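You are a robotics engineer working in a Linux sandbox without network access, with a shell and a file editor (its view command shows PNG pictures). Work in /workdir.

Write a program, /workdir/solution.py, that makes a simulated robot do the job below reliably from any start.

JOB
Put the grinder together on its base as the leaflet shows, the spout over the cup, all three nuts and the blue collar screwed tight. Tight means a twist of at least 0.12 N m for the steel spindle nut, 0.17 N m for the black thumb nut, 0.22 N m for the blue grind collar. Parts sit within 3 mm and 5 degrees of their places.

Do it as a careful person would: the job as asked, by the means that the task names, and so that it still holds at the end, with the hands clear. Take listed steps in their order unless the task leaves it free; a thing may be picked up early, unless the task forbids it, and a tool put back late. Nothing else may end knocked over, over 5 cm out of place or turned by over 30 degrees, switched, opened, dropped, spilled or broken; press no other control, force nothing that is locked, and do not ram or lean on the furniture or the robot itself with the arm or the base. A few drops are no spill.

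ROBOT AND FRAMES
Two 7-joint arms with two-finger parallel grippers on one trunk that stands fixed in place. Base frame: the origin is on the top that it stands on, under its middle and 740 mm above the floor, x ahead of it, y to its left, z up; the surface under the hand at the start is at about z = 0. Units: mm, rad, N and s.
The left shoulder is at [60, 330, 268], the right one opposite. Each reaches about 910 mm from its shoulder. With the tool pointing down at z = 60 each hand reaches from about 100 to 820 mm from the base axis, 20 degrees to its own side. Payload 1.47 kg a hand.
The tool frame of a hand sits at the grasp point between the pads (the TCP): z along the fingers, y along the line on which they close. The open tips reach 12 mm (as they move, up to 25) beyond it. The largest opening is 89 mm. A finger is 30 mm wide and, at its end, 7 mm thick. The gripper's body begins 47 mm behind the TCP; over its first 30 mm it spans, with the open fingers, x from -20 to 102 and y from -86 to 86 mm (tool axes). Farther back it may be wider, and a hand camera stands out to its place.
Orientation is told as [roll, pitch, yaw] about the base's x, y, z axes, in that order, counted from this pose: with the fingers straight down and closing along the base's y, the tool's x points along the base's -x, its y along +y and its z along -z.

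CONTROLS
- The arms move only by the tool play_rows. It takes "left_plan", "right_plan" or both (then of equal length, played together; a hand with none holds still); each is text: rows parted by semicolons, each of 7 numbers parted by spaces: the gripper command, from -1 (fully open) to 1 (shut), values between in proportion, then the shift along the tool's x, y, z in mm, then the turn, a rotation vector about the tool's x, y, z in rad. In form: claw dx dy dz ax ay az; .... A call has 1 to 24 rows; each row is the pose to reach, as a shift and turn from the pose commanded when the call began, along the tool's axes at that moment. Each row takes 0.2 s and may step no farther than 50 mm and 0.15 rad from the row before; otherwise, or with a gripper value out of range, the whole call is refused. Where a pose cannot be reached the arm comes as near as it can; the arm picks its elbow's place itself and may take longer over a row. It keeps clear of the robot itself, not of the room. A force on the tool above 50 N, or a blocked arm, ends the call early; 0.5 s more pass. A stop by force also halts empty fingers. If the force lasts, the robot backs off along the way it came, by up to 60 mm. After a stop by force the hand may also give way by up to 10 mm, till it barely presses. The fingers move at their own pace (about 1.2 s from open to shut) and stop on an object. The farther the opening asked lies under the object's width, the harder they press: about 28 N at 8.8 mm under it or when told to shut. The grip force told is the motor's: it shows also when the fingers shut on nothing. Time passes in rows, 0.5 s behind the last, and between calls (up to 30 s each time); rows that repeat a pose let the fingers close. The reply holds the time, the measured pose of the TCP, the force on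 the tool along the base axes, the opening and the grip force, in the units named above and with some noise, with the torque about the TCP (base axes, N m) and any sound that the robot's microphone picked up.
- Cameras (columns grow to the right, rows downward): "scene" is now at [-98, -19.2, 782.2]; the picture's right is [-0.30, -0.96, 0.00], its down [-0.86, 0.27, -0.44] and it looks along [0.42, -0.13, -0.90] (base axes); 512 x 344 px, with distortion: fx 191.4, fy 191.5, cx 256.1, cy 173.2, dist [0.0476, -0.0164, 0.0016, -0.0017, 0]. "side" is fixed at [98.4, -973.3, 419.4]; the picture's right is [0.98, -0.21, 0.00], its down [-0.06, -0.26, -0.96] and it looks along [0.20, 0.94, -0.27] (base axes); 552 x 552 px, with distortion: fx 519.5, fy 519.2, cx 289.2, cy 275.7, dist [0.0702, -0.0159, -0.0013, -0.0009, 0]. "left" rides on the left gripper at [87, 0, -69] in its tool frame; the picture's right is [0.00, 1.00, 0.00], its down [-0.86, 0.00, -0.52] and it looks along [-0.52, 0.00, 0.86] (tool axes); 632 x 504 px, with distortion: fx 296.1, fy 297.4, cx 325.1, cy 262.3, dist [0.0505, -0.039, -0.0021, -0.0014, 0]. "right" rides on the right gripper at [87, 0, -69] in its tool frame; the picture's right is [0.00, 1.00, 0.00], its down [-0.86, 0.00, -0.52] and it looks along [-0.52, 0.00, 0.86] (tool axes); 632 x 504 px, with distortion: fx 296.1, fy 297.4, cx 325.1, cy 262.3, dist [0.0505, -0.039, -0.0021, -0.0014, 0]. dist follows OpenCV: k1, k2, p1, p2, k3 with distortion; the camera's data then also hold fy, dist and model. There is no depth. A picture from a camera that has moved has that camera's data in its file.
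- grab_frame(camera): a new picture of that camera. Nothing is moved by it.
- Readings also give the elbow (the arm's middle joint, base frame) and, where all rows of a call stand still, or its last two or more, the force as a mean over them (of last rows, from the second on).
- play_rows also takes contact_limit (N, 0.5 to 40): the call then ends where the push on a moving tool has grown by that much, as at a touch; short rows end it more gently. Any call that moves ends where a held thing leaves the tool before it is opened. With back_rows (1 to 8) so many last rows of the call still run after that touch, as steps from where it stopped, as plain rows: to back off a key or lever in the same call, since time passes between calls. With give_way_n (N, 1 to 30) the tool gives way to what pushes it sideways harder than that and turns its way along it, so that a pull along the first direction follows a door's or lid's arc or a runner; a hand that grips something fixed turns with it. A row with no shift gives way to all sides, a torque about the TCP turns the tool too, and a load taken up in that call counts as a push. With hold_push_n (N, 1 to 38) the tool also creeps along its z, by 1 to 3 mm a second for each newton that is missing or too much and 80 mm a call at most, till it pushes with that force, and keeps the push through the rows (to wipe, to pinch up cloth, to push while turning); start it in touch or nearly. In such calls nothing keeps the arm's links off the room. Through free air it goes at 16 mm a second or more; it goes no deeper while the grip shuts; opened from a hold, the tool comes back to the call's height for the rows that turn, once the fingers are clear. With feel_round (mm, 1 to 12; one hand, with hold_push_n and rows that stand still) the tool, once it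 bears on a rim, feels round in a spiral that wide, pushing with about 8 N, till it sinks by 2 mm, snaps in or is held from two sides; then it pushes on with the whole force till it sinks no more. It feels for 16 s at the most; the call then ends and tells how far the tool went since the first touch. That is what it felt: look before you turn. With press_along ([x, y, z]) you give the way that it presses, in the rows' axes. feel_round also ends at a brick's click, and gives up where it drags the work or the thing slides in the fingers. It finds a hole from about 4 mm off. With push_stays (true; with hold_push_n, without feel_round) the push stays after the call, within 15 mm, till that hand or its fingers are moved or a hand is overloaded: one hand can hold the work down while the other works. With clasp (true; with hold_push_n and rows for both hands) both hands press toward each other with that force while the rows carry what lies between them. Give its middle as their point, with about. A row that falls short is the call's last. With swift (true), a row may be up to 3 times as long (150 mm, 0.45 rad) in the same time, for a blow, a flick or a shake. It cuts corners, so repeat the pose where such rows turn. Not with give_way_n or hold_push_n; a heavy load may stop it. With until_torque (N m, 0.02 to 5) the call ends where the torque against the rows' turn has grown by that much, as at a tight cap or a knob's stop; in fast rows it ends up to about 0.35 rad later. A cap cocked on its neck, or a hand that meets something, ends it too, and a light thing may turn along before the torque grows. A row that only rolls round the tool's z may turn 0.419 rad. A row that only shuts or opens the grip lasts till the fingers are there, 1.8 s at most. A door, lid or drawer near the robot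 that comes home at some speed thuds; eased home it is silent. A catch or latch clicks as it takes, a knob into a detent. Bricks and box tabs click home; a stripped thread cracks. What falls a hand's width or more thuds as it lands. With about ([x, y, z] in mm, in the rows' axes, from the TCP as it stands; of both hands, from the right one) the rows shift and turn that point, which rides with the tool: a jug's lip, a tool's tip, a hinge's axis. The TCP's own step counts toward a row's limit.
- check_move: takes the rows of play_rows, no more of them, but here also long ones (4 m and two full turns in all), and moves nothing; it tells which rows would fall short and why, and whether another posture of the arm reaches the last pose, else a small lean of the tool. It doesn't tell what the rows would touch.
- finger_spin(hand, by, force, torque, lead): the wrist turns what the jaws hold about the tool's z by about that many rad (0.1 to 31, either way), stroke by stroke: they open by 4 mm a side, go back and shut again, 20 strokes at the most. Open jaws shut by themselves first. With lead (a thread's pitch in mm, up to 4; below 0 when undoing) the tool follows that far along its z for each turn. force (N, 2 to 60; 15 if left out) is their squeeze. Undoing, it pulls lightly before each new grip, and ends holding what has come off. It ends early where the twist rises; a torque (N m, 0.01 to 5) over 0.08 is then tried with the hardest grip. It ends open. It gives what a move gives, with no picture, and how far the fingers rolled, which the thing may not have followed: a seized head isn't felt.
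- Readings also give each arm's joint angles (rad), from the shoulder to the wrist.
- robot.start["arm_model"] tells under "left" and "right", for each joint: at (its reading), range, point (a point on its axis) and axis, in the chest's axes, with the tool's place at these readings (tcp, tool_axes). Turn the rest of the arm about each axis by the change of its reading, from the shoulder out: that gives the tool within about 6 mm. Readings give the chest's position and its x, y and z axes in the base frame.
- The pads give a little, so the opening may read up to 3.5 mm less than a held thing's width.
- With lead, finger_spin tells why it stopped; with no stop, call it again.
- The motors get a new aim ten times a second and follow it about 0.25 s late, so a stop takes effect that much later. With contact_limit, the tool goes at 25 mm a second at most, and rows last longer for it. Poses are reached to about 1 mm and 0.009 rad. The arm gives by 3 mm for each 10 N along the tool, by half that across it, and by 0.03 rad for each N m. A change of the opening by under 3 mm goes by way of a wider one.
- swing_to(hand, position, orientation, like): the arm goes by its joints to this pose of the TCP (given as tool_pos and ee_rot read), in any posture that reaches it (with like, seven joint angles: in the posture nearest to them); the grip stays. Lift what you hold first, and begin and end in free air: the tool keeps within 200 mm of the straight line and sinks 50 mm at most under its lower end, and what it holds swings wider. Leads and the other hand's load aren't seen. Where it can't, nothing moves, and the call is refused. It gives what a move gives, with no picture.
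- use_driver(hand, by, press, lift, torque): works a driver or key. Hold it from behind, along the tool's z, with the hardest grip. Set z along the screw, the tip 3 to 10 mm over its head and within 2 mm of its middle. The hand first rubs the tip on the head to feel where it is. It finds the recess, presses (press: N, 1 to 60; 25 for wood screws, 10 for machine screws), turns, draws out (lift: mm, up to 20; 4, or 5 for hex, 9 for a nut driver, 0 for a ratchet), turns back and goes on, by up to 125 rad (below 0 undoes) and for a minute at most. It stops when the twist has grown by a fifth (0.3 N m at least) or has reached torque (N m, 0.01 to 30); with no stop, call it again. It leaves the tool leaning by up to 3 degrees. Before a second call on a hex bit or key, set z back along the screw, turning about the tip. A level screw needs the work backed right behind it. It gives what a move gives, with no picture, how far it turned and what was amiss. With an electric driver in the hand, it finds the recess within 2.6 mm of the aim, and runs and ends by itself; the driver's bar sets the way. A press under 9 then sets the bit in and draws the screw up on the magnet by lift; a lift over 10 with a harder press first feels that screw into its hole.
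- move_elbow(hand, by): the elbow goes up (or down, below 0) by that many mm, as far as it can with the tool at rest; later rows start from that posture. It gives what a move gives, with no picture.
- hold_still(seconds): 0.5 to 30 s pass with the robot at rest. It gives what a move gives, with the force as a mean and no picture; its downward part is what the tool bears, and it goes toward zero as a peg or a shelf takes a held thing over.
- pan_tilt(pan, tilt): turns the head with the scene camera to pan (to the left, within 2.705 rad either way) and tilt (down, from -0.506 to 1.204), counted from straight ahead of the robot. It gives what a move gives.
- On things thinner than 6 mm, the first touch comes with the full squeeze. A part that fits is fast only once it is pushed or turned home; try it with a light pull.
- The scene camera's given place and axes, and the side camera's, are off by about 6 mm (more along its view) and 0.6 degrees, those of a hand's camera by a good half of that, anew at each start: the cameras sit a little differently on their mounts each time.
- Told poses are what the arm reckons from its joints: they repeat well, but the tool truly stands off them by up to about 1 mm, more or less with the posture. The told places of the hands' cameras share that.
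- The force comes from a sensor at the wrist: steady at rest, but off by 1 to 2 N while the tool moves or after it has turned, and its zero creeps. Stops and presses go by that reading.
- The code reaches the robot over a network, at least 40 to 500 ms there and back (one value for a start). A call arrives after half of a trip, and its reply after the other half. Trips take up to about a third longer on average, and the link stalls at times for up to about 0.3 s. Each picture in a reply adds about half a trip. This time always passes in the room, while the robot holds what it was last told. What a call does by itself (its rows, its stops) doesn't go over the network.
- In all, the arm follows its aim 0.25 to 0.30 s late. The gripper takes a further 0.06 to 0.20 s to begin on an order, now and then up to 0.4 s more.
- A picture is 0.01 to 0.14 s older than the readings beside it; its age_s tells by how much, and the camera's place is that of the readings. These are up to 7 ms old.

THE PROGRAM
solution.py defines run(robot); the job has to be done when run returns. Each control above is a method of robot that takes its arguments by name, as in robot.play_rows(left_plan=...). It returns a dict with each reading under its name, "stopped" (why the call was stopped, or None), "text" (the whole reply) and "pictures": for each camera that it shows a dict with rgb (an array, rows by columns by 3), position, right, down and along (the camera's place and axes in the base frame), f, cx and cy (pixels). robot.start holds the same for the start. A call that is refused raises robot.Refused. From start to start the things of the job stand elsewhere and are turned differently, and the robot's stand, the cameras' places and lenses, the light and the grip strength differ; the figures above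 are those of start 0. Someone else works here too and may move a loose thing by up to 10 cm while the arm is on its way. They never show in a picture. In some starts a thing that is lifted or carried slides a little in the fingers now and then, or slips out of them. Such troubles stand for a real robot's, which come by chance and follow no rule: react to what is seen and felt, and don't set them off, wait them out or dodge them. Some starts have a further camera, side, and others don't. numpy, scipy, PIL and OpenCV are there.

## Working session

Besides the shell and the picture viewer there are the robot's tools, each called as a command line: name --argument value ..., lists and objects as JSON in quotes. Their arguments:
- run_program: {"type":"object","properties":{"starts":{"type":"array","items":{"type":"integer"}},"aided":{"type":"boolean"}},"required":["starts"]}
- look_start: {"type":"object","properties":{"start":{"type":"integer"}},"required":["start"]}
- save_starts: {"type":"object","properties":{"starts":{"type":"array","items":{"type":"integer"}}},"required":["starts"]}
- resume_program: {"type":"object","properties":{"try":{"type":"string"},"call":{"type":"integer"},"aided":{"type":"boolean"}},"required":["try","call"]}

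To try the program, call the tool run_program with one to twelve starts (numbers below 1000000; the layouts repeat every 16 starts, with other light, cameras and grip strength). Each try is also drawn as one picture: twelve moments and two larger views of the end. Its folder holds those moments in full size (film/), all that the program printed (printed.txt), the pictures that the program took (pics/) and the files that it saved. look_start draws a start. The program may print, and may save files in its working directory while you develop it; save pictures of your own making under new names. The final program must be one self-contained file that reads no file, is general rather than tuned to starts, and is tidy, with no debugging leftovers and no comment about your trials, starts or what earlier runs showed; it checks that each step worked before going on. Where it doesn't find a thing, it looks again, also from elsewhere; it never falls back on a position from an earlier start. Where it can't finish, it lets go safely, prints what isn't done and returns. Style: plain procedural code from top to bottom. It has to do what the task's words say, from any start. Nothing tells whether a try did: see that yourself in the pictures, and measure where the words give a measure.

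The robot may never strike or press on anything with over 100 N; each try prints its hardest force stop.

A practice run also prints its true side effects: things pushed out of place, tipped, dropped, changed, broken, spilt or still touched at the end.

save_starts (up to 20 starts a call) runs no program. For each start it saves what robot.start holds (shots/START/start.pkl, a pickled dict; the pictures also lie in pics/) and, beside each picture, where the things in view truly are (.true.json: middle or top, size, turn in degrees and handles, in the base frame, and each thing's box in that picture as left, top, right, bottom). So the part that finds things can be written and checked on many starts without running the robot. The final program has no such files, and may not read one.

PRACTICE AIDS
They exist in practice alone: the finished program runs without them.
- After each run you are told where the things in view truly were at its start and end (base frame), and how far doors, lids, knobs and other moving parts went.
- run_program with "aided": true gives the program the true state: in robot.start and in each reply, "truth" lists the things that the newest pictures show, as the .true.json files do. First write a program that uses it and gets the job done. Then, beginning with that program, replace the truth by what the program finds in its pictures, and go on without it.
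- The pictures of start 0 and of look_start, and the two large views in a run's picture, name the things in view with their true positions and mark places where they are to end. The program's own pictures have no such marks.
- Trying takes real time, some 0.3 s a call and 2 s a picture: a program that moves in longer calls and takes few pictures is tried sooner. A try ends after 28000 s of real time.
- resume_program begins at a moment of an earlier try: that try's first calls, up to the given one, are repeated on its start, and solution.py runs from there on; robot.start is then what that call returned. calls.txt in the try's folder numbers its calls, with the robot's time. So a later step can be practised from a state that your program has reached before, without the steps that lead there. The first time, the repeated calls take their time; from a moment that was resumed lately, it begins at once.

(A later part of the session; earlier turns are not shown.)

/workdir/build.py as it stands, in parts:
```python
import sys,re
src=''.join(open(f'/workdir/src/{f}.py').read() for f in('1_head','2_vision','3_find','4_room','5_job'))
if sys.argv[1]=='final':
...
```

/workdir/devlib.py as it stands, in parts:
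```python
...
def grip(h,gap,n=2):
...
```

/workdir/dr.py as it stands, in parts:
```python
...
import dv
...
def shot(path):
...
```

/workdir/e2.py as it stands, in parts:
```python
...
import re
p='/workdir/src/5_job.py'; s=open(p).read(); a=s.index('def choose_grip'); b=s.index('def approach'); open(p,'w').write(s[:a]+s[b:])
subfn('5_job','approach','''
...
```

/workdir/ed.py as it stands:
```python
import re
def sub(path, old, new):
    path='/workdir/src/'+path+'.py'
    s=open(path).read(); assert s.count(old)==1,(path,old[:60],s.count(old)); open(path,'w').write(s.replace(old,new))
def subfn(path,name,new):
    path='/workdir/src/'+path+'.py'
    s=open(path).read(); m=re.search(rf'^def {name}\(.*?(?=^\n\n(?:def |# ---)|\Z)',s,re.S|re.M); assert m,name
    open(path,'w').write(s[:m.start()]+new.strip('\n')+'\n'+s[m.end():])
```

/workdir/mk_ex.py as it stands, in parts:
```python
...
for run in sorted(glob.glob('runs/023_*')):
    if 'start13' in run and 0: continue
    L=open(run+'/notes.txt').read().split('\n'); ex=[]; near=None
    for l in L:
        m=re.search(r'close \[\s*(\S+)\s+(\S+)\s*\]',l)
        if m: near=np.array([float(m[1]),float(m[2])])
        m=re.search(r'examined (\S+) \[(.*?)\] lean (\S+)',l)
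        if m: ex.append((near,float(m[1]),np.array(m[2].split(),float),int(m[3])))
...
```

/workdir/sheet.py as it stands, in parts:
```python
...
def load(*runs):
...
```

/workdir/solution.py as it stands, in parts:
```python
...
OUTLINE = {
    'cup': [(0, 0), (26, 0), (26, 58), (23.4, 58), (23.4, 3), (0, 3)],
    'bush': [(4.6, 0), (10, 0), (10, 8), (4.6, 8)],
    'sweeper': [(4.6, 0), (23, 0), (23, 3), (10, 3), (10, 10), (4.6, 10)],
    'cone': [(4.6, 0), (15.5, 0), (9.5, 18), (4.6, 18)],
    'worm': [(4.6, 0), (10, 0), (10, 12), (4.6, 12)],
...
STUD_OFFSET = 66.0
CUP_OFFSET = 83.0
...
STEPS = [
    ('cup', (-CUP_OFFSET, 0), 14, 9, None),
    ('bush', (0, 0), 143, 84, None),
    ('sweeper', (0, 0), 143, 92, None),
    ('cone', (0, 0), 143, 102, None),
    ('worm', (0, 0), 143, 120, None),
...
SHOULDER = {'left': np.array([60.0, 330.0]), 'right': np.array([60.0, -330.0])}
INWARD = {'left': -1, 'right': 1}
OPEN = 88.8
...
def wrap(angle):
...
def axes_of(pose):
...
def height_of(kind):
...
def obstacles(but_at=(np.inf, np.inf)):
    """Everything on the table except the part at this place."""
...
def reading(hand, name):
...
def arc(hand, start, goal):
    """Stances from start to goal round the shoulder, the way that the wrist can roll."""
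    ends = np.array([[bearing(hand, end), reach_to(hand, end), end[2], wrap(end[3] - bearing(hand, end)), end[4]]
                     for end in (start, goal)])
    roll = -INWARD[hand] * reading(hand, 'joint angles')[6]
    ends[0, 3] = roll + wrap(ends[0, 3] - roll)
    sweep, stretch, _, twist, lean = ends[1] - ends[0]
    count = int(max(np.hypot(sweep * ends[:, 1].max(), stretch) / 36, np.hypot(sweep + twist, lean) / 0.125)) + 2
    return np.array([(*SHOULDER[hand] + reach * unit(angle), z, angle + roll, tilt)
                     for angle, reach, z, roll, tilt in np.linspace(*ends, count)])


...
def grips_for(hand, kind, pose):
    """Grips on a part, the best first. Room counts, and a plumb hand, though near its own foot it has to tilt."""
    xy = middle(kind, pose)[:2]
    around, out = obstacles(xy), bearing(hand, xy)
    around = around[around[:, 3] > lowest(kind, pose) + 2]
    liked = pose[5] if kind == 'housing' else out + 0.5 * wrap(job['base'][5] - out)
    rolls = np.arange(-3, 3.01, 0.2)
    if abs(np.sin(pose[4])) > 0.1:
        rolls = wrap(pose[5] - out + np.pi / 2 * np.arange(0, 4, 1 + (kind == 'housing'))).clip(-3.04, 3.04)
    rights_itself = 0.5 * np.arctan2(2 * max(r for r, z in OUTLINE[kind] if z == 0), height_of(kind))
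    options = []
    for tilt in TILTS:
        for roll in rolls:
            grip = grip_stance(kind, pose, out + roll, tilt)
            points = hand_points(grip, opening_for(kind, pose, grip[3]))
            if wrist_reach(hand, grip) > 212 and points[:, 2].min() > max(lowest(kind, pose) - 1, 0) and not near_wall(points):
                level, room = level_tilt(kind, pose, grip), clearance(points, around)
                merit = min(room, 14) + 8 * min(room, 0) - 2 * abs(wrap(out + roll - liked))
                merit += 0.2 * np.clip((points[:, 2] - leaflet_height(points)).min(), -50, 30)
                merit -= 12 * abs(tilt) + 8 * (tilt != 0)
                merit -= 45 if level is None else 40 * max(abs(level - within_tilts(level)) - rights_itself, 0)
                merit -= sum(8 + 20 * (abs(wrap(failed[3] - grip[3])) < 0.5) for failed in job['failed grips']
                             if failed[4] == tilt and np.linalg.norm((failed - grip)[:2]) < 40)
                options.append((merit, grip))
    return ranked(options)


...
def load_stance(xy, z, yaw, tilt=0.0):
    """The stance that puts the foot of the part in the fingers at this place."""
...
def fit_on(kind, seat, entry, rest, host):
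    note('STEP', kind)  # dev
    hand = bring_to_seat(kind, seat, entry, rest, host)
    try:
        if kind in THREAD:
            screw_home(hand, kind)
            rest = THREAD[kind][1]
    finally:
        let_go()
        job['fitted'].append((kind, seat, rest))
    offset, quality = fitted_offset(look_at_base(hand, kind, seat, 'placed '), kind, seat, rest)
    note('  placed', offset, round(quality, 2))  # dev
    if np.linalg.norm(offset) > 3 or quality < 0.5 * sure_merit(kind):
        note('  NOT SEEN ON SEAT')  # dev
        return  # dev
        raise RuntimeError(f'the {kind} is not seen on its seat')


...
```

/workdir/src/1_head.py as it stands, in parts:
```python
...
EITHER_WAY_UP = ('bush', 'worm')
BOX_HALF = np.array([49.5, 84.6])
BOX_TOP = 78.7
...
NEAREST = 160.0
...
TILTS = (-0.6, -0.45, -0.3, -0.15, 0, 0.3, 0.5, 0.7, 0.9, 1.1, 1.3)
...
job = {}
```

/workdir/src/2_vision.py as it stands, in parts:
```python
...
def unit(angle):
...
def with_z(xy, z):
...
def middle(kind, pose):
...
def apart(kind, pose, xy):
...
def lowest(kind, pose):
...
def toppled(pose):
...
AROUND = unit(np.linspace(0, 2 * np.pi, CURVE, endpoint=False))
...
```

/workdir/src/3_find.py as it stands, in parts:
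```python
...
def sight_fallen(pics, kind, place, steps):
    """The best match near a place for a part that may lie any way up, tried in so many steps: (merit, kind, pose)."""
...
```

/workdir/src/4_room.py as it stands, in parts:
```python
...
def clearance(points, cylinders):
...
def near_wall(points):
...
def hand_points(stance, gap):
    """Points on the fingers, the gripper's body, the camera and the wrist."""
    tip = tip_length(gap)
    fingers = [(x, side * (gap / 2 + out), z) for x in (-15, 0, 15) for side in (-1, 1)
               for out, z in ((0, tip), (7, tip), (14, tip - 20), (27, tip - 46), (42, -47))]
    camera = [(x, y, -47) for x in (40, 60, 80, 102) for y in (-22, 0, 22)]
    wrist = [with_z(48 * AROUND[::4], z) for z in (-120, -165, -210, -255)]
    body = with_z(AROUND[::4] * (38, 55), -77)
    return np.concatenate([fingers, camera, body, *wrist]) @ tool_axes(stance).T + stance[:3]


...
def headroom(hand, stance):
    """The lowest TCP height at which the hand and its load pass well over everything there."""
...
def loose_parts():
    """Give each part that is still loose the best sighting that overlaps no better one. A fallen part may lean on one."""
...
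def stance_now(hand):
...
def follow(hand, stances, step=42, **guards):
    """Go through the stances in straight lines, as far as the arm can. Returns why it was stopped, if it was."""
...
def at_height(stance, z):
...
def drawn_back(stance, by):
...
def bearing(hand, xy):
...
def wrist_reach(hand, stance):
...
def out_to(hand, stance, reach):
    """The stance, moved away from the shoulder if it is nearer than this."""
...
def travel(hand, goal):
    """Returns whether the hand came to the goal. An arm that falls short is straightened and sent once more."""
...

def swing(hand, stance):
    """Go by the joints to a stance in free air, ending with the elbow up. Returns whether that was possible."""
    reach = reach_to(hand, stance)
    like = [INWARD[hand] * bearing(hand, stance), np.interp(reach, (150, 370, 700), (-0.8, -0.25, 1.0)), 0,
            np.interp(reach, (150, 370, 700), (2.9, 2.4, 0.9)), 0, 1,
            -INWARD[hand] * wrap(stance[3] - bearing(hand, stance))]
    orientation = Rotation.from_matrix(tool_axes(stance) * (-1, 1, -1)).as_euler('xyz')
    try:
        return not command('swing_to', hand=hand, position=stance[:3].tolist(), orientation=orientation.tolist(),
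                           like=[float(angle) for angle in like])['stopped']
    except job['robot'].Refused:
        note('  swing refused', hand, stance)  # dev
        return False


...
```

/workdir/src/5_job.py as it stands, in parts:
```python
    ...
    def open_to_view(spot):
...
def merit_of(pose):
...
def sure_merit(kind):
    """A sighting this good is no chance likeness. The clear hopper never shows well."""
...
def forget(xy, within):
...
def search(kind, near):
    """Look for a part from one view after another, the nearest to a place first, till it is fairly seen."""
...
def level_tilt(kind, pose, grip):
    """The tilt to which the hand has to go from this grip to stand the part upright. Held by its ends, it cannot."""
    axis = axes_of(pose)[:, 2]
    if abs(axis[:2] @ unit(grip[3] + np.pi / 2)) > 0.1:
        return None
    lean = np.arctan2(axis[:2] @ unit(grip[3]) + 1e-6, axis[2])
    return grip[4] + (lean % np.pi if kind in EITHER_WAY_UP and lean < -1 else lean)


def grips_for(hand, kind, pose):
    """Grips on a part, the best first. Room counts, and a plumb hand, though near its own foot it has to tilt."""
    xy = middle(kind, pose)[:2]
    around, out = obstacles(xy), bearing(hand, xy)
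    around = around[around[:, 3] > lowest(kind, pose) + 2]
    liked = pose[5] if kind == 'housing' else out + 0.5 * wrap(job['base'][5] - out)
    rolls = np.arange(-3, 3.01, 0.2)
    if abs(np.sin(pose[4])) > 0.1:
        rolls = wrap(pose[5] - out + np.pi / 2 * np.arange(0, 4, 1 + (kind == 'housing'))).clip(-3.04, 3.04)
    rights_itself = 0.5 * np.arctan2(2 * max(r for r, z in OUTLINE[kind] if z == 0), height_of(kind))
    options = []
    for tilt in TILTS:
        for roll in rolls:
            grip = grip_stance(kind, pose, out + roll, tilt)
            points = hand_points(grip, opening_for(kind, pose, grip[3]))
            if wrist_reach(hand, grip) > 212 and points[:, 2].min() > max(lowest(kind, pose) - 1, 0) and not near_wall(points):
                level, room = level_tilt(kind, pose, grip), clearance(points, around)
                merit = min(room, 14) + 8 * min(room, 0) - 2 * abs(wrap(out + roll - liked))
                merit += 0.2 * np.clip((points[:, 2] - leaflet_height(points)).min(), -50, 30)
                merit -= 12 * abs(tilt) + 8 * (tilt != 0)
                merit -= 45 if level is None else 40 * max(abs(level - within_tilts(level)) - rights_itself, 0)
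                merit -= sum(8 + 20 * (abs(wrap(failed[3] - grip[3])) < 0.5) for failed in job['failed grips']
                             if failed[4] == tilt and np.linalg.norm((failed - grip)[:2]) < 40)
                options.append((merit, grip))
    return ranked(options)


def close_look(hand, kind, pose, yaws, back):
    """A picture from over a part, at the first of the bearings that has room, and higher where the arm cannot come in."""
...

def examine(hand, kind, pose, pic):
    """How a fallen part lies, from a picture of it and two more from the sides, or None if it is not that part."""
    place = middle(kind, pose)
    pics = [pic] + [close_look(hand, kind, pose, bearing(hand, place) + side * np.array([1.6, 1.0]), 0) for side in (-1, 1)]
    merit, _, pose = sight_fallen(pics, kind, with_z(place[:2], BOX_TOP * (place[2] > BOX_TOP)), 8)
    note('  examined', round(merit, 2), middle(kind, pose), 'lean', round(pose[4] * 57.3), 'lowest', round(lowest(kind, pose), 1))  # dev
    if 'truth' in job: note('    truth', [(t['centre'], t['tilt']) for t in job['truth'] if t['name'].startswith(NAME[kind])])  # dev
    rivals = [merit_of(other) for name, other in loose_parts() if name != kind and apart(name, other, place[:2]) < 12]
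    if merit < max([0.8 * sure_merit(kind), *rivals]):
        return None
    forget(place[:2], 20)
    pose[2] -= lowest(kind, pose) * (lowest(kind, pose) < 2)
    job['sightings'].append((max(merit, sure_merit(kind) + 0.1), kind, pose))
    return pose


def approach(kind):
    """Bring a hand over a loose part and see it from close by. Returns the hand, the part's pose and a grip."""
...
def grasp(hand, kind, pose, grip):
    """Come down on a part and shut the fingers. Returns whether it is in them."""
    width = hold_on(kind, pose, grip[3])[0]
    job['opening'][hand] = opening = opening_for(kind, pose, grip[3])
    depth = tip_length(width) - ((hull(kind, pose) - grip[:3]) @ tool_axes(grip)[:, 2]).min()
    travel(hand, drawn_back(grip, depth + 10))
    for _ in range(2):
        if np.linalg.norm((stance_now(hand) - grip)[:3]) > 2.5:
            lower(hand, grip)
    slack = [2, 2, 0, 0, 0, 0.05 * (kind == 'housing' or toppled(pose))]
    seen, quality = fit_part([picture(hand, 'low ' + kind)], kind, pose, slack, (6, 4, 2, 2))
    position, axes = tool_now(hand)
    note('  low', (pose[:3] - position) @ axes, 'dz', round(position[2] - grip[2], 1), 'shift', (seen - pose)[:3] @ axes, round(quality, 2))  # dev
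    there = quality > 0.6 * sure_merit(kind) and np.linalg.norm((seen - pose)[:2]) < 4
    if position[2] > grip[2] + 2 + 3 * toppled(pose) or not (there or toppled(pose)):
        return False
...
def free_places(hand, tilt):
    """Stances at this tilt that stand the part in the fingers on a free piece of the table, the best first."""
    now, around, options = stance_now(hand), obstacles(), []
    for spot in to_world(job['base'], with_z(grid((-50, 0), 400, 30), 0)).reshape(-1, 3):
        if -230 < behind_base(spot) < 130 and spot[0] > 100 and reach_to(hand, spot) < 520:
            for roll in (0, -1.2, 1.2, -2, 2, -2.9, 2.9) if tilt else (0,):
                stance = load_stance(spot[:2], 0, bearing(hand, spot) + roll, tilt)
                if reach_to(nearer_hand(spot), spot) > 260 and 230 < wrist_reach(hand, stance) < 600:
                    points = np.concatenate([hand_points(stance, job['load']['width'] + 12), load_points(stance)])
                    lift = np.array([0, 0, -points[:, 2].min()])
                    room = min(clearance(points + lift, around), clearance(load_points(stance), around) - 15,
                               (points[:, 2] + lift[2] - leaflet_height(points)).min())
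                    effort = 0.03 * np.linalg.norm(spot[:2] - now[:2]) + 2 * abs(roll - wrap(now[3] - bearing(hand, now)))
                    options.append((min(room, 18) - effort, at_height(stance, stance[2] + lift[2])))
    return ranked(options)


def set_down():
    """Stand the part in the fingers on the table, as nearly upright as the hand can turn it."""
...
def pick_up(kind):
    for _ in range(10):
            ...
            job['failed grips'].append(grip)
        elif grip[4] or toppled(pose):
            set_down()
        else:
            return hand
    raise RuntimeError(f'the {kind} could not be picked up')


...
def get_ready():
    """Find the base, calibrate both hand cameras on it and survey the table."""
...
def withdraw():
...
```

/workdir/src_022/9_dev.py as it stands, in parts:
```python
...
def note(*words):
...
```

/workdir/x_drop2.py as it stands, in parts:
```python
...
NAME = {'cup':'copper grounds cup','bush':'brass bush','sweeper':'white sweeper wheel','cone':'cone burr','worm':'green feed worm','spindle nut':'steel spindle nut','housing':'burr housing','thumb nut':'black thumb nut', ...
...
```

```bash
cd /workdir && cat > e24.py <<'EOF'
from ed import *
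sub('4_room','''    body = with_z(AROUND[::4] * (38, 55), -77)
    return np.concatenate([fingers, camera, body, *wrist])''','''    body = with_z(AROUND[::4] * (38, 55), -77)
    plug = [(-54, y, -80) for y in (-20, 0, 20)]
    return np.concatenate([fingers, camera, body, plug, *wrist])''')
sub('4_room','''def swing(hand, stance):''','''def descend(hand, stance):
    """Come down to a stance from over everything, ready to stop at a touch."""
    above = out_to(hand, stance, NEAREST)
    travel(hand, at_height(above, max(headroom(hand, above), stance[2])))
    follow(hand, [stance], step=12, contact_limit=8)


def swing(hand, stance):''')
sub('5_job','''    travel(hand, drawn_back(grip, depth + 10))
    for _ in range(2):
        if np.linalg.norm((stance_now(hand) - grip)[:3]) > 2.5:''','''    descend(hand, drawn_back(grip, depth + 10))
    for _ in range(2):
        if 2.5 < np.linalg.norm((stance_now(hand) - grip)[:3]) < depth + 20:''')
sub('5_job','''            if wrist_reach(hand, grip) > 212 and points[:, 2].min() > max(lowest(kind, pose) - 1, 0) and not near_wall(points):
                level, room = level_tilt(kind, pose, grip), clearance(points, around)
''','''            level, room = level_tilt(kind, pose, grip), clearance(points, around)
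            if room > -7 and wrist_reach(hand, grip) > 212 and points[:, 2].min() > floor and not near_wall(points):
''')
sub('5_job','''    options = []
    for tilt in TILTS:''','''    floor, options = max(lowest(kind, pose) - 1, 0), []
    for tilt in TILTS:''')
sub('5_job','''        elif grip[4] or toppled(pose):
            set_down()
        else:
            return hand
''','''            continue
        job['failed grips'].clear()
        if grip[4] == 0 and not toppled(pose):
            return hand
        set_down()
''')
sub('5_job','''    lean = np.arctan2(axis[:2] @ unit(grip[3]) + 1e-6, axis[2])
''','''    lean = np.arctan2(axis[:2] @ unit(grip[3]) + 1e-6, axis[2])
    if kind in TURNED_OVER_BY_HALVES and abs(lean) > 2.6:
        lean = lean % (2 * np.pi) - TURNED_OVER_BY_HALVES[kind]
''')
sub('1_head','''BOX_HALF =''','''# Parts that fall back when let go half turned over, and the lean at which they are first laid on their side.
TURNED_OVER_BY_HALVES = {'collar': 1.57, 'cone': 1.89}
BOX_HALF =''')
subfn('5_job','examine','''
def examine(hand, kind, pose, pic):
    """How a fallen part lies, from a picture of it and two more from opposite sides, or None if it is not that part."""
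    place = middle(kind, pose)
    end_on = pose[5] if abs(np.sin(pose[4])) > 0.5 else bearing(hand, place) + np.pi / 2
    pics = [pic] + [close_look(hand, kind, pose, end_on + side + np.array([0, 0.6, -0.6]), 0) for side in (0, np.pi)]
    merit, _, pose = sight_fallen(pics, kind, with_z(place[:2], BOX_TOP * (place[2] > BOX_TOP)), 8)
    note('  examined', round(merit, 2), middle(kind, pose), 'lean', round(pose[4] * 57.3), 'lowest', round(lowest(kind, pose), 1))  # dev
    if 'truth' in job: note('    truth', [(t['centre'], t['tilt']) for t in job['truth'] if t['name'].startswith(NAME[kind])])  # dev
    rivals = [merit_of(other) for name, other in loose_parts() if name != kind and apart(name, other, place[:2]) < 12]
    if merit < max([0.95 * sure_merit(kind), *rivals]) or lowest(kind, pose) < -3:
        return None
    forget(place[:2], 20)
    pose[2] -= lowest(kind, pose) * (lowest(kind, pose) < 2)
    job['sightings'].append((max(merit, sure_merit(kind) + 0.1), kind, pose))
    return pose
''')
EOF
python3 e24.py && grep -n -B12 -A3 "the jaws are shut, and hold nothing" runs/023_start*/replies.txt | cut -c1-260 | head -70; grep -n -B6 -A22 "the grip shut on nothing" runs/023_start*/replies.txt | cut -c1-260 | head -50
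```

```text
runs/023_start2/replies.txt-8762-right_force: [0.1, -0.4, -0.4]
runs/023_start2/replies.txt-8763-right_mean force: [0.19, -0.28, -0.44]
runs/023_start2/replies.txt-8764-right_torque: [0.04, 0.03, -0.02]
runs/023_start2/replies.txt-8765-right_finger_gap: 88.9
runs/023_start2/replies.txt-8766-right_gripper_force: 0.0
runs/023_start2/replies.txt-8767-right_joint angles: [0.422, -0.775, -0.208, 2.377, -0.147, 1.529, 0.175]
runs/023_start2/replies.txt-8768-right_elbow: [-89.0, -409.1, 512.9]
runs/023_start2/replies.txt-8769-chest position: [-0.0, 0.0, 267.9]
runs/023_start2/replies.txt-8770-chest axes: [[1.0, 0.0, 0.0], [0.0, 1.0, 0.0], [0.0, 0.0, 1.0]]
runs/023_start2/replies.txt-8771-head pan, tilt: [0.255, 1.082]
runs/023_start2/replies.txt-8772-fingers rolled: 0.0
runs/023_start2/replies.txt-8773-strokes: 0
runs/023_start2/replies.txt:8774:stopped: the jaws are shut, and hold nothing
runs/023_start2/replies.txt-8775-
runs/023_start2/replies.txt-8776->>> play_rows {'left_plan': '0.2342 -0.9041 0.3399 2.5647 0.0020 0.0040 -0.0000; 0.2342 -0.9041 0.3399 2.5647 0.0020 0.0040 -0.0000'}
runs/023_start2/replies.txt-8777-clock: 999.8
--
runs/023_start2/replies.txt-9415-right_force: [0.2, 0.0, -0.4]
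runs/023_start2/replies.txt-9416-right_mean force: [0.14, 0.03, -0.51]
runs/023_start2/replies.txt-9417-right_torque: [-0.02, 0.05, -0.02]
runs/023_start2/replies.txt-9418-right_finger_gap: 88.9
runs/023_start2/replies.txt-9419-right_gripper_force: 0.1
runs/023_start2/replies.txt-9420-right_joint angles: [0.422, -0.775, -0.208, 2.377, -0.147, 1.529, 0.175]
runs/023_start2/replies.txt-9421-right_elbow: [-89.0, -409.1, 512.9]
runs/023_start2/replies.txt-9422-chest position: [-0.0, 0.0, 267.9]
runs/023_start2/replies.txt-9423-chest axes: [[1.0, 0.0, 0.0], [0.0, 1.0, 0.0], [0.0, 0.0, 1.0]]
runs/023_start2/replies.txt-9424-head pan, tilt: [0.255, 1.082]
runs/023_start2/replies.txt-9425-fingers rolled: 0.0
runs/023_start2/replies.txt-9426-strokes: 0
runs/023_start2/replies.txt:9427:stopped: the jaws are shut, and hold nothing
runs/023_start2/replies.txt-9428-
runs/023_start2/replies.txt-9429->>> play_rows {'left_plan': '0.2342 -0.8607 0.3844 2.3566 -0.0030 -0.0030 -0.0000; 0.2342 -0.8607 0.3844 2.3566 -0.0030 -0.0030 -0.0000'}
runs/023_start2/replies.txt-9430-clock: 1031.3
--
runs/023_start2/replies.txt-10068-right_force: [0.0, -0.1, -0.6]
runs/023_start2/replies.txt-10069-right_mean force: [0.03, 0.0, -0.54]
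runs/023_start2/replies.txt-10070-right_torque: [0.0, 0.01, -0.02]
runs/023_start2/replies.txt-10071-right_finger_gap: 88.9
runs/023_start2/replies.txt-10072-right_gripper_force: 0.1
runs/023_start2/replies.txt-10073-right_joint angles: [0.422, -0.775, -0.208, 2.377, -0.147, 1.529, 0.175]
runs/023_start2/replies.txt-10074-right_elbow: [-89.0, -409.1, 512.9]
runs/023_start2/replies.txt-10075-chest position: [-0.0, 0.0, 267.9]
runs/023_start2/replies.txt-10076-chest axes: [[1.0, 0.0, 0.0], [0.0, 1.0, 0.0], [0.0, 0.0, 1.0]]
runs/023_start2/replies.txt-10077-head pan, tilt: [0.255, 1.082]
runs/023_start2/replies.txt-10078-fingers rolled: 0.0
runs/023_start2/replies.txt-10079-strokes: 0
runs/023_start2/replies.txt:10080:stopped: the jaws are shut, and hold nothing
runs/023_start2/replies.txt-10081-
runs/023_start2/replies.txt-10082->>> play_rows {'left_plan': '0.2342 0.0631 0.1742 0.7198 -0.0020 -0.0001 -0.1143; 0.2342 0.1262 0.3484 1.4395 -0.0020 -0.0002 -0.2287; 0.2342 0.1893 0.5225 2.1593 -0.0020 -0.0003 -0.3430; 0.2342 0.1893 0.5225 2.1593 -0.0020 -0
runs/023_start2/replies.txt-10083-clock: 1062.8
--
runs/023_start2/replies.txt-10720-right_force: [0.2, -0.1, -0.3]
runs/023_start2/replies.txt-10721-right_mean force: [0.24, -0.2, -0.47]
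runs/023_start2/replies.txt-10722-right_torque: [0.01, 0.05, -0.03]
runs/023_start2/replies.txt-10723-right_finger_gap: 88.9
runs/023_start2/replies.txt-10724-right_gripper_force: 0.0
runs/023_start2/replies.txt-10725-right_joint angles: [0.422, -0.775, -0.208, 2.377, -0.147, 1.529, 0.175]
runs/023_start2/replies.txt-10726-right_elbow: [-89.0, -409.1, 512.9]
runs/023_start2/replies.txt-10727-chest position: [-0.0, 0.0, 267.9]
runs/023_start2/replies.txt-10728-chest axes: [[1.0, 0.0, 0.0], [0.0, 1.0, 0.0], [0.0, 0.0, 1.0]]
runs/023_start2/replies.txt-10729-head pan, tilt: [0.255, 1.082]
runs/023_start2/replies.txt-10730-fingers rolled: 0.0
runs/023_start2/replies.txt-10731-strokes: 0
runs/023_start2/replies.txt:10732:stopped: the jaws are shut, and hold nothing
runs/023_start2/replies.txt-10733-
runs/023_start2/replies.txt-10734->>> play_rows {'left_plan': '0.2342 0.0433 0.0615 0.3374 0.0048 0.0006 -0.1193; 0.2342 0.0867 0.1229 0.6748 0.0046 0.0012 -0.2386; 0.2342 0.1300 0.1844 1.0122 0.0044 0.0017 -0.3579; 0.2342 0.1734 0.2458 1.3497 0.0042 0.0023 -0
runs/023_start2/replies.txt-10735-clock: 1095.5
--
runs/023_start2/replies.txt-11400-right_mean force: [-0.27, -0.11, -0.59]
runs/023_start2/replies.txt-11401-right_torque: [-0.01, -0.03, -0.01]
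runs/023_start2/replies.txt-8115-right_elbow: [-89.0, -409.1, 512.9]
runs/023_start2/replies.txt-8116-chest position: [-0.0, 0.0, 267.9]
runs/023_start2/replies.txt-8117-chest axes: [[1.0, 0.0, 0.0], [0.0, 1.0, 0.0], [0.0, 0.0, 1.0]]
runs/023_start2/replies.txt-8118-head pan, tilt: [0.255, 1.082]
runs/023_start2/replies.txt-8119-fingers rolled: 2.269
runs/023_start2/replies.txt-8120-strokes: 2
runs/023_start2/replies.txt:8121:stopped: the grip shut on nothing
runs/023_start2/replies.txt-8122-
runs/023_start2/replies.txt-8123->>> play_rows {'left_plan': '0.2342 0.6022 -0.9706 2.2692 -0.0090 0.0000 0.0000; 0.2342 0.6022 -0.9706 2.2692 -0.0090 0.0000 0.0000'}
runs/023_start2/replies.txt-8124-clock: 968.1
runs/023_start2/replies.txt-8125-left_tool_pos: [435.4, 223.9, 122.6]
runs/023_start2/replies.txt-8126-left_ee_rot: [0.0, 0.002, -3.062]
runs/023_start2/replies.txt-8127-left_force: [0.0, 0.0, -0.2]
runs/023_start2/replies.txt-8128-left_torque: [0.0, -0.01, 0.0]
runs/023_start2/replies.txt-8129-left_finger_gap: 33.9
runs/023_start2/replies.txt-8130-left_gripper_force: 0.2
runs/023_start2/replies.txt-8131-left_joint angles: [0.36, -0.103, -0.084, 2.487, -0.014, 0.756, 0.367]
runs/023_start2/replies.txt-8132-left_elbow: [82.1, 326.1, 565.0]
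runs/023_start2/replies.txt-8133-right_tool_pos: [319.5, -303.7, 328.9]
runs/023_start2/replies.txt-8134-right_ee_rot: [0.002, 0.002, -3.037]
runs/023_start2/replies.txt-8135-right_force: [0.0, 0.0, -0.4]
runs/023_start2/replies.txt-8136-right_torque: [-0.02, 0.0, -0.01]
runs/023_start2/replies.txt-8137-right_finger_gap: 88.9
runs/023_start2/replies.txt-8138-right_gripper_force: 0.0
runs/023_start2/replies.txt-8139-right_joint angles: [0.422, -0.775, -0.208, 2.377, -0.147, 1.529, 0.175]
runs/023_start2/replies.txt-8140-right_elbow: [-89.0, -409.1, 512.9]
runs/023_start2/replies.txt-8141-left joints allow a turn about the tool's z of: [3.491, -2.618]
runs/023_start2/replies.txt-8142-chest position: [-0.0, 0.0, 267.9]
runs/023_start2/replies.txt-8143-chest axes: [[1.0, 0.0, 0.0], [0.0, 1.0, 0.0], [0.0, 0.0, 1.0]]
--
runs/023_start5/replies.txt-9699-chest position: [0.1, -0.0, 268.1]
runs/023_start5/replies.txt-9700-chest axes: [[1.0, 0.0, 0.0], [0.0, 1.0, 0.0], [0.0, 0.0, 1.0]]
runs/023_start5/replies.txt-9701-head pan, tilt: [-0.063, 1.075]
runs/023_start5/replies.txt-9702-stops so far: 1, the hardest at 61 N
runs/023_start5/replies.txt-9703-fingers rolled: 3.665
runs/023_start5/replies.txt-9704-strokes: 2
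runs/023_start5/replies.txt:9705:stopped: the grip shut on nothing
runs/023_start5/replies.txt-9706-
runs/023_start5/replies.txt-9707->>> play_rows {'left_plan': '0.2342 0.8077 0.7798 3.2816 -0.0000 0.0020 -0.0000; 0.2342 0.8077 0.7798 3.2816 -0.0000 0.0020 -0.0000'}
runs/023_start5/replies.txt-9708-clock: 1176.7
runs/023_start5/replies.txt-9709-left_tool_pos: [349.1, -35.0, 121.8]
runs/023_start5/replies.txt-9710-left_ee_rot: [0.0, -0.004, 2.609]
runs/023_start5/replies.txt-9711-left_force: [-0.1, 0.0, 0.0]
runs/023_start5/replies.txt-9712-left_torque: [-0.01, -0.01, 0.0]
runs/023_start5/replies.txt-9713-left_finger_gap: 33.9
runs/023_start5/replies.txt-9714-left_gripper_force: 0.1
runs/023_start5/replies.txt-9715-left_joint angles: [0.506, 0.143, 0.401, 2.21, -0.075, 0.806, 0.424]
runs/023_start5/replies.txt-9716-left_elbow: [128.1, 268.9, 550.9]
runs/023_start5/replies.txt-9717-right_tool_pos: [259.0, -497.2, 330.8]
runs/023_start5/replies.txt-9718-right_ee_rot: [-0.003, -0.002, 2.442]
```

```bash
cd /workdir && cat > t_nut.py <<'EOF'
from dr import *
E=pickle.load(open('ex23.pkl','rb'))
for e in E:
    if 'nut' not in e['kind'] or not e['truth']: continue
    t=e['truth']
    if 5<t['tilt']<175 and 0: continue
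    pics=[shot(p)[1] for p in e['paths']]
    job['DBG']=[]
    m,_,pose=sight_fallen(pics,e['kind'],with_z(e['near'],BOX_TOP*(t['centre'][2]>BOX_TOP)),8)
    D=job['DBG']
    f=lambda d: round(float(np.cbrt(d[1]*d[2]**2)*d[3]),2)
    print(e['paths'][0][9:28],e['kind'],'truth',t['tilt'],'z',t['centre'][2],'old',e['merit'],e['lean'],'new',round(m,2),round(pose[4]*57.3),'up',f(D[0]),'down',f(D[-1]),'side',f(D[4]))
EOF
time python3 t_nut.py
```

```text
runs/023_start0/s17 spindle nut truth 0 z 7.0 old 0.55 0 new 0.55 0 up 0.55 down 0.48 side 0.36
runs/023_start0/s22 thumb nut truth 0 z 86.0 old 0.48 0 new 0.5 0 up 0.5 down 0.38 side 0.32
runs/023_start0/s23 thumb nut truth 180 z 8.0 old 0.59 0 new 0.67 180 up 0.63 down 0.67 side 0.43
runs/023_start0/s23 thumb nut truth 180 z 8.0 old 0.55 0 new 0.64 180 up 0.61 down 0.64 side 0.44
runs/023_start10/s3 thumb nut truth 90 z 12.0 old 0.54 89 new 0.57 90 up 0.47 down 0.48 side 0.63
runs/023_start10/s3 thumb nut truth 90 z 12.0 old 0.53 91 new 0.57 91 up 0.48 down 0.43 side 0.64
runs/023_start10/s3 thumb nut truth 180 z 8.0 old 0.59 0 new 0.71 180 up 0.64 down 0.71 side 0.43
runs/023_start10/s3 thumb nut truth 180 z 8.0 old 0.59 0 new 0.71 180 up 0.65 down 0.71 side 0.39
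runs/023_start10/s3 thumb nut truth 180 z 86.0 old 0.53 0 new 0.64 180 up 0.54 down 0.64 side 0.26
runs/023_start12/s1 spindle nut truth 0 z 85.0 old 0.59 0 new 0.63 0 up 0.63 down 0.44 side 0.4
runs/023_start12/s1 thumb nut truth 90 z 90.0 old 0.48 89 new 0.51 91 up 0.37 down 0.37 side 0.57
runs/023_start12/s1 thumb nut truth 0 z 8.0 old 0.67 0 new 0.7 0 up 0.7 down 0.51 side 0.41
runs/023_start12/s1 thumb nut truth 0 z 8.0 old 0.68 0 new 0.7 0 up 0.7 down 0.51 side 0.43
runs/023_start12/s1 thumb nut truth 0 z 86.0 old 0.47 0 new 0.48 0 up 0.48 down 0.35 side 0.29
runs/023_start12/s1 thumb nut truth 0 z 86.0 old 0.51 0 new 0.51 0 up 0.51 down 0.38 side 0.3
runs/023_start12/s1 thumb nut truth 0 z 86.0 old 0.45 0 new 0.46 0 up 0.46 down 0.36 side 0.27
runs/023_start12/s1 thumb nut truth 0 z 86.0 old 0.52 0 new 0.53 0 up 0.53 down 0.39 side 0.31
runs/023_start2/s10 spindle nut truth 0 z 85.0 old 0.61 0 new 0.63 0 up 0.63 down 0.48 side 0.04
runs/023_start2/s13 thumb nut truth 180 z 8.0 old 0.41 0 new 0.48 180 up 0.46 down 0.48 side 0.36
runs/023_start5/s13 spindle nut truth 0 z 7.0 old 0.59 0 new 0.6 0 up 0.6 down 0.48 side 0.35
runs/023_start5/s16 thumb nut truth 180 z 8.0 old 0.57 0 new 0.66 180 up 0.59 down 0.66 side 0.42
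runs/023_start5/s18 thumb nut truth 90 z 12.0 old 0.49 89 new 0.56 91 up 0.42 down 0.39 side 0.62
runs/023_start5/s18 thumb nut truth 90 z 12.0 old 0.47 86 new 0.33 48 up 0.28 down 0.28 side 0.22
runs/023_start5/s19 thumb nut truth 180 z 8.0 old 0.52 0 new 0.63 180 up 0.57 down 0.63 side 0.35
real	0m57.163s
user	0m56.505s
sys	0m0.478s
```

```bash
cd /workdir && grep -c "NOT SEEN" runs/02[0-3]_start*/notes.txt | grep -v ":0"; python3 - <<'EOF'
import glob,re,collections
import numpy as np
D=collections.defaultdict(list)
for f in glob.glob('/workdir/runs/02[0-3]_start*/notes.txt'):
    k=None
    for l in open(f):
        m=re.search(r'STEP (.*)',l)
        if m: k=m[1]
        m=re.search(r'placed \[\s*(\S+)\s+(\S+)\s*\] (\S+)',l)
        if m: D[k].append((np.hypot(float(m[1]),float(m[2])),float(m[3])))
for k,v in D.items():
    v=np.array(v); print(k.ljust(12),len(v),'off max',np.sort(v[:,0])[-3:].round(1),'quality min',np.sort(v[:,1])[:4],'median',np.median(v[:,1]))
EOF
```

```text
cup          18 off max [1.2 1.4 1.6] quality min [0.79 0.81 0.82 0.82] median 0.845
bush         17 off max [0.8 0.8 0.8] quality min [0.55 0.57 0.62 0.63] median 0.67
sweeper      16 off max [0.7 0.7 1. ] quality min [0.54 0.55 0.62 0.63] median 0.68
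cone         15 off max [0.8 0.8 0.8] quality min [0.47 0.48 0.49 0.5 ] median 0.53
worm         15 off max [1.  1.1 1.1] quality min [0.48 0.49 0.5  0.51] median 0.53
spindle nut  14 off max [0.4 0.4 0.6] quality min [0.52 0.56 0.57 0.59] median 0.615
housing      14 off max [1.  1.1 1.2] quality min [0.55 0.6  0.6  0.61] median 0.64
thumb nut    24 off max [0.4 0.5 0.6] quality min [0.57 0.6  0.6  0.62] median 0.69
ring         11 off max [1.4 1.6 1.7] quality min [0.47 0.48 0.48 0.5 ] median 0.52
collar       10 off max [1.  1.1 1.2] quality min [0.54 0.6  0.61 0.61] median 0.635
seal         10 off max [1.3 1.4 1.8] quality min [0.69 0.72 0.73 0.74] median 0.745
hopper       10 off max [0.8 1.  1.1] quality min [0.3  0.31 0.35 0.36] median 0.395
guard        10 off max [1.4 1.9 2. ] quality min [0.74 0.75 0.76 0.76] median 0.79
lid          10 off max [1.  1.  1.1] quality min [0.38 0.58 0.58 0.63] median 0.66
```

```bash
cd /workdir && cat > e25.py <<'EOF'
from ed import *
sub('5_job','''        note('  NOT SEEN ON SEAT')  # dev
        return  # dev
''','')
sub('5_job','''        roll = -INWARD[hand] * reading(hand, 'joint angles')[6]
        follow(hand, [load_stance(start''','''        if 'nothing' in (reply['stopped'] or ''):
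            raise RuntimeError(f'the {kind} has not taken its thread')
        roll = -INWARD[hand] * reading(hand, 'joint angles')[6]
        follow(hand, [load_stance(start''')
sub('5_job','''    rights_itself = 0.5 * np.arctan2(2 * max(r for r, z in OUTLINE[kind] if z == 0), height_of(kind))
''','''    tipping = np.arctan2(2 * max(r for r, z in OUTLINE[kind] if z == 0), height_of(kind))
    rights_itself = 0 if kind in TURNED_OVER_BY_HALVES else tipping / 2
''')
sub('5_job','else 40 * max(abs(level','else 55 * max(abs(level')
sub('5_job','merit -= 45 if level is None','merit -= 55 if level is None')
EOF
python3 e25.py && python3 build.py 15 && python3 mock.py 0 0 2 12 2>&1 | tail -12; rm -f replies.txt notes.txt; python3 build.py final && awk 'length>120' solution.py | wc -l && awk 'length>120{print length": "$0}' solution.py; python3 -m pyflakes solution.py 2>&1 | head; grep -n "dev\b\|note(\|keep(\|tag" solution.py
```

```text
1662 lines
the thumb nut bears a twist of 0.30 N m
the collar bears a twist of 0.30 N m
the grinder is put together
2 clock 471 pics 123 cpu 12.2 base [(0.55, array([-2.,  6.,  0.]))] stock [14]
     [('bush', 198, -0.4, -0.15, 14), ('sweeper', 199, 0.6, -0.15, 22), ('lid', 151, 0.2, -0.3, 61)]
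the spindle nut bears a twist of 0.30 N m
the thumb nut bears a twist of 0.30 N m
the thumb nut bears a twist of 0.30 N m
the collar bears a twist of 0.30 N m
the grinder is put together
12 clock 494 pics 120 cpu 11.8 base [(0.64, array([ 6., -1.,  0.]))] stock [15]
     [('spindle nut', 125, -0.6, -0.45, 27), ('seal', 191, 0.0, -0.15, 98), ('guard', 114, 0.8, -0.45, 20), ('lid', 172, 0.4, -0.3, 78)]
1607 lines
9
121:     'hopper': [(14.5, 0), (17, 0), (17, 12), (22, 12), (29, 30), (29, 68), (26.8, 68), (26.8, 34), (22, 34), (14.5, 14)],
121:     """Which way the edges run at each pixel, whichever side is darker: cosine and sine of twice their normal's angle."""
123:             score = sum(cv2.filter2D(part, -1, np.float32(band * wave(twice) / band.sum()), borderType=cv2.BORDER_CONSTANT)
122:     box += [(-CUP_OFFSET, 0, 42, 14), (0, 0, 24, 84.7), (0, 0, 5, 143), (0, STUD_OFFSET, 5, 98), (0, -STUD_OFFSET, 5, 98)]
122:     """Give each part that is still loose the best sighting that overlaps no better one. A fallen part may lean on one."""
125:     return [sighting for sighting, spot in zip(sightings, spots) if open_to_view(with_z(middle(*sighting[1:])[:2], spot[2]))]
122:     """A picture from over a part, at the first of the bearings that has room, and higher where the arm cannot come in."""
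122:                     effort = 0.03 * np.linalg.norm(spot[:2] - now[:2]) + 2 * abs(roll - wrap(now[3] - bearing(hand, now)))
121:     job.update(robot=robot, readings=robot.start, base=None, load=None, fitted=[], sightings=[], misses=[], fallen=set(),
python3.13: No module named pyflakes
```

```bash
cd /workdir && cat > e26.py <<'EOF'
from ed import *
sub('1_head',"""(29, 30), (29, 68), (26.8, 68), (26.8, 34), (22, 34), (14.5, 14)],""","""(29, 30), (29, 68),
               (26.8, 68), (26.8, 34), (22, 34), (14.5, 14)],""")
sub('2_vision','"""Which way the edges run at each pixel, whichever side is darker: cosine and sine of twice their normal\'s angle."""','"""Which way the edges run at each pixel: the cosine and the sine of twice their normal\'s angle."""')
sub('3_find','''            score = sum(cv2.filter2D(part, -1, np.float32(band * wave(twice) / band.sum()), borderType=cv2.BORDER_CONSTANT)
                        for part, wave in zip(field, (np.cos, np.sin)))
''','''            kernels = np.float32([np.cos(twice), np.sin(twice)] * band / band.sum())
            score = sum(cv2.filter2D(part, -1, kernel, borderType=cv2.BORDER_CONSTANT)
                        for part, kernel in zip(field, kernels))
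''')
sub('4_room','''    box += [(-CUP_OFFSET, 0, 42, 14), (0, 0, 24, 84.7), (0, 0, 5, 143), (0, STUD_OFFSET, 5, 98), (0, -STUD_OFFSET, 5, 98)]
''','''    box += [(-CUP_OFFSET, 0, 42, 14), (0, 0, 24, 84.7), (0, 0, 5, 143)]
    box += [(0, side * STUD_OFFSET, 5, 98) for side in (-1, 1)]
''')
sub('4_room','"""Give each part that is still loose the best sighting that overlaps no better one. A fallen part may lean on one."""','"""Give each loose part the best sighting that overlaps no better one. A fallen part may lean on another."""')
sub('5_job','''    return [sighting for sighting, spot in zip(sightings, spots) if open_to_view(with_z(middle(*sighting[1:])[:2], spot[2]))]''','''    return [(merit, kind, pose) for (merit, _, pose), spot in zip(sightings, spots)
            if open_to_view(with_z(middle(kind, pose)[:2], spot[2]))]''')
sub('5_job','"""A picture from over a part, at the first of the bearings that has room, and higher where the arm cannot come in."""','"""A picture from over a part, at the first bearing that has room, and higher where the arm cannot come in."""')
sub('5_job','''                    effort = 0.03 * np.linalg.norm(spot[:2] - now[:2]) + 2 * abs(roll - wrap(now[3] - bearing(hand, now)))
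''','''                    effort = 0.03 * np.linalg.norm(spot[:2] - now[:2]) + 2 * abs(roll - rolled)
''')
sub('5_job','''    now, around, options = stance_now(hand), obstacles(), []
''','''    now, around, options = stance_now(hand), obstacles(), []
    rolled = wrap(now[3] - bearing(hand, now))
''')
sub('5_job','''    job.update(robot=robot, readings=robot.start, base=None, load=None, fitted=[], sightings=[], misses=[], fallen=set(),
               loose=[step[0] for step in STEPS], opening=dict.fromkeys(SHOULDER, OPEN),
               mount={hand: np.zeros(6) for hand in SHOULDER})
    job['failed grips'] = []
''','''    job.update(robot=robot, readings=robot.start, base=None, load=None, loose=[step[0] for step in STEPS],
               fitted=[], fallen=set(), sightings=[], misses=[], failed_grips=[],
               opening=dict.fromkeys(SHOULDER, OPEN), mount={hand: np.zeros(6) for hand in SHOULDER})
''')
s=open('src/5_job.py').read().replace("'failed grips'","'failed_grips'"); open('src/5_job.py','w').write(s)
EOF
python3 e26.py && sed -i "s/'failed grips'/'failed_grips'/" x_drop2.py mock.py && cat > x_flip.py <<'EOF'

_command = command
def command(control, **arguments):
    reply = _command(control, **arguments)
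    if 'truth' in reply and control == 'grab_frame': job['truth'] = reply['truth']
    return reply

NAME = {'cup':'copper grounds cup','bush':'brass bush','sweeper':'white sweeper wheel','cone':'cone burr','worm':'green feed worm','spindle nut':'steel spindle nut','housing':'burr housing','thumb nut':'black thumb nut','ring':'grey ring burr','collar':'blue grind collar','seal':'red throat seal','hopper':'clear bean hopper','guard':'yellow finger guard','lid':'black hopper lid'}

def truth_of(kind):
    return [(np.round(t['centre']), t['tilt']) for t in job['truth'] if t['name'].startswith(NAME[kind])]

def topple(kind):
    """Turn a part away from upright by 109 degrees."""
    global level_tilt
    real = level_tilt
    def away(kind, pose, grip):
        axis = axes_of(pose)[:, 2]
        if abs(axis[:2] @ unit(grip[3] + np.pi / 2)) > 0.1: return None
        lean = np.arctan2(axis[:2] @ unit(grip[3]) - 1e-6, axis[2])
        return grip[4] + wrap(lean + np.pi - 1e-7)
    level_tilt = away
    try:
        hand, pose, grip = approach(kind)
        if grasp(hand, kind, pose, grip):
            set_down()
            job['fallen'].add(kind)
    finally:
        level_tilt = real
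    return pose

def run(robot):
    job.update(robot=robot, readings=robot.start, base=None, load=None, fitted=[], sightings=[], misses=[], fallen=set(), failed_grips=[],
               loose=[step[0] for step in STEPS], opening=dict.fromkeys(SHOULDER, OPEN), mount={hand: np.zeros(6) for hand in SHOULDER})
    get_ready()
    which = int(job['base'][1] // 7) % 3
    for kind, times in [[('collar', 1), ('cup', 1)], [('cone', 2), ('hopper', 1)], [('spindle nut', 2), ('collar', 1)]][which]:
        note('PART', kind)
        try:
            for _ in range(times): topple(kind)
            note('DROP', kind)
            t0 = job['readings']['clock']
            pick_up(kind)
            note('RECOVERED', kind, truth_of(kind), round(job['readings']['clock'] - t0))
            print('recovered', kind, truth_of(kind), round(job['readings']['clock'] - t0))
            set_down()
        except (RuntimeError, robot.Refused) as e:
            note('FAILED', kind, e); print('FAILED', kind, e)
            job['fallen'].discard(kind)
            if job['load']: set_down()
    withdraw()
EOF
python3 build.py 15 && python3 mock.py 0 3 2>&1 | tail -3; rm -f replies.txt notes.txt; cat x_flip.py >> solution.py
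```

```text
1666 lines
the grinder is put together
3 clock 481 pics 120 cpu 13.8 base [(0.62, array([-2.,  1.,  0.]))] stock [15]
     [('bush', 105, 0.0, -0.45, 8), ('ring', 180, 0.4, -0.15, 24), ('seal', 125, 0.2, -0.45, 19), ('guard', 210, -0.2, -0.15, 85)]
```

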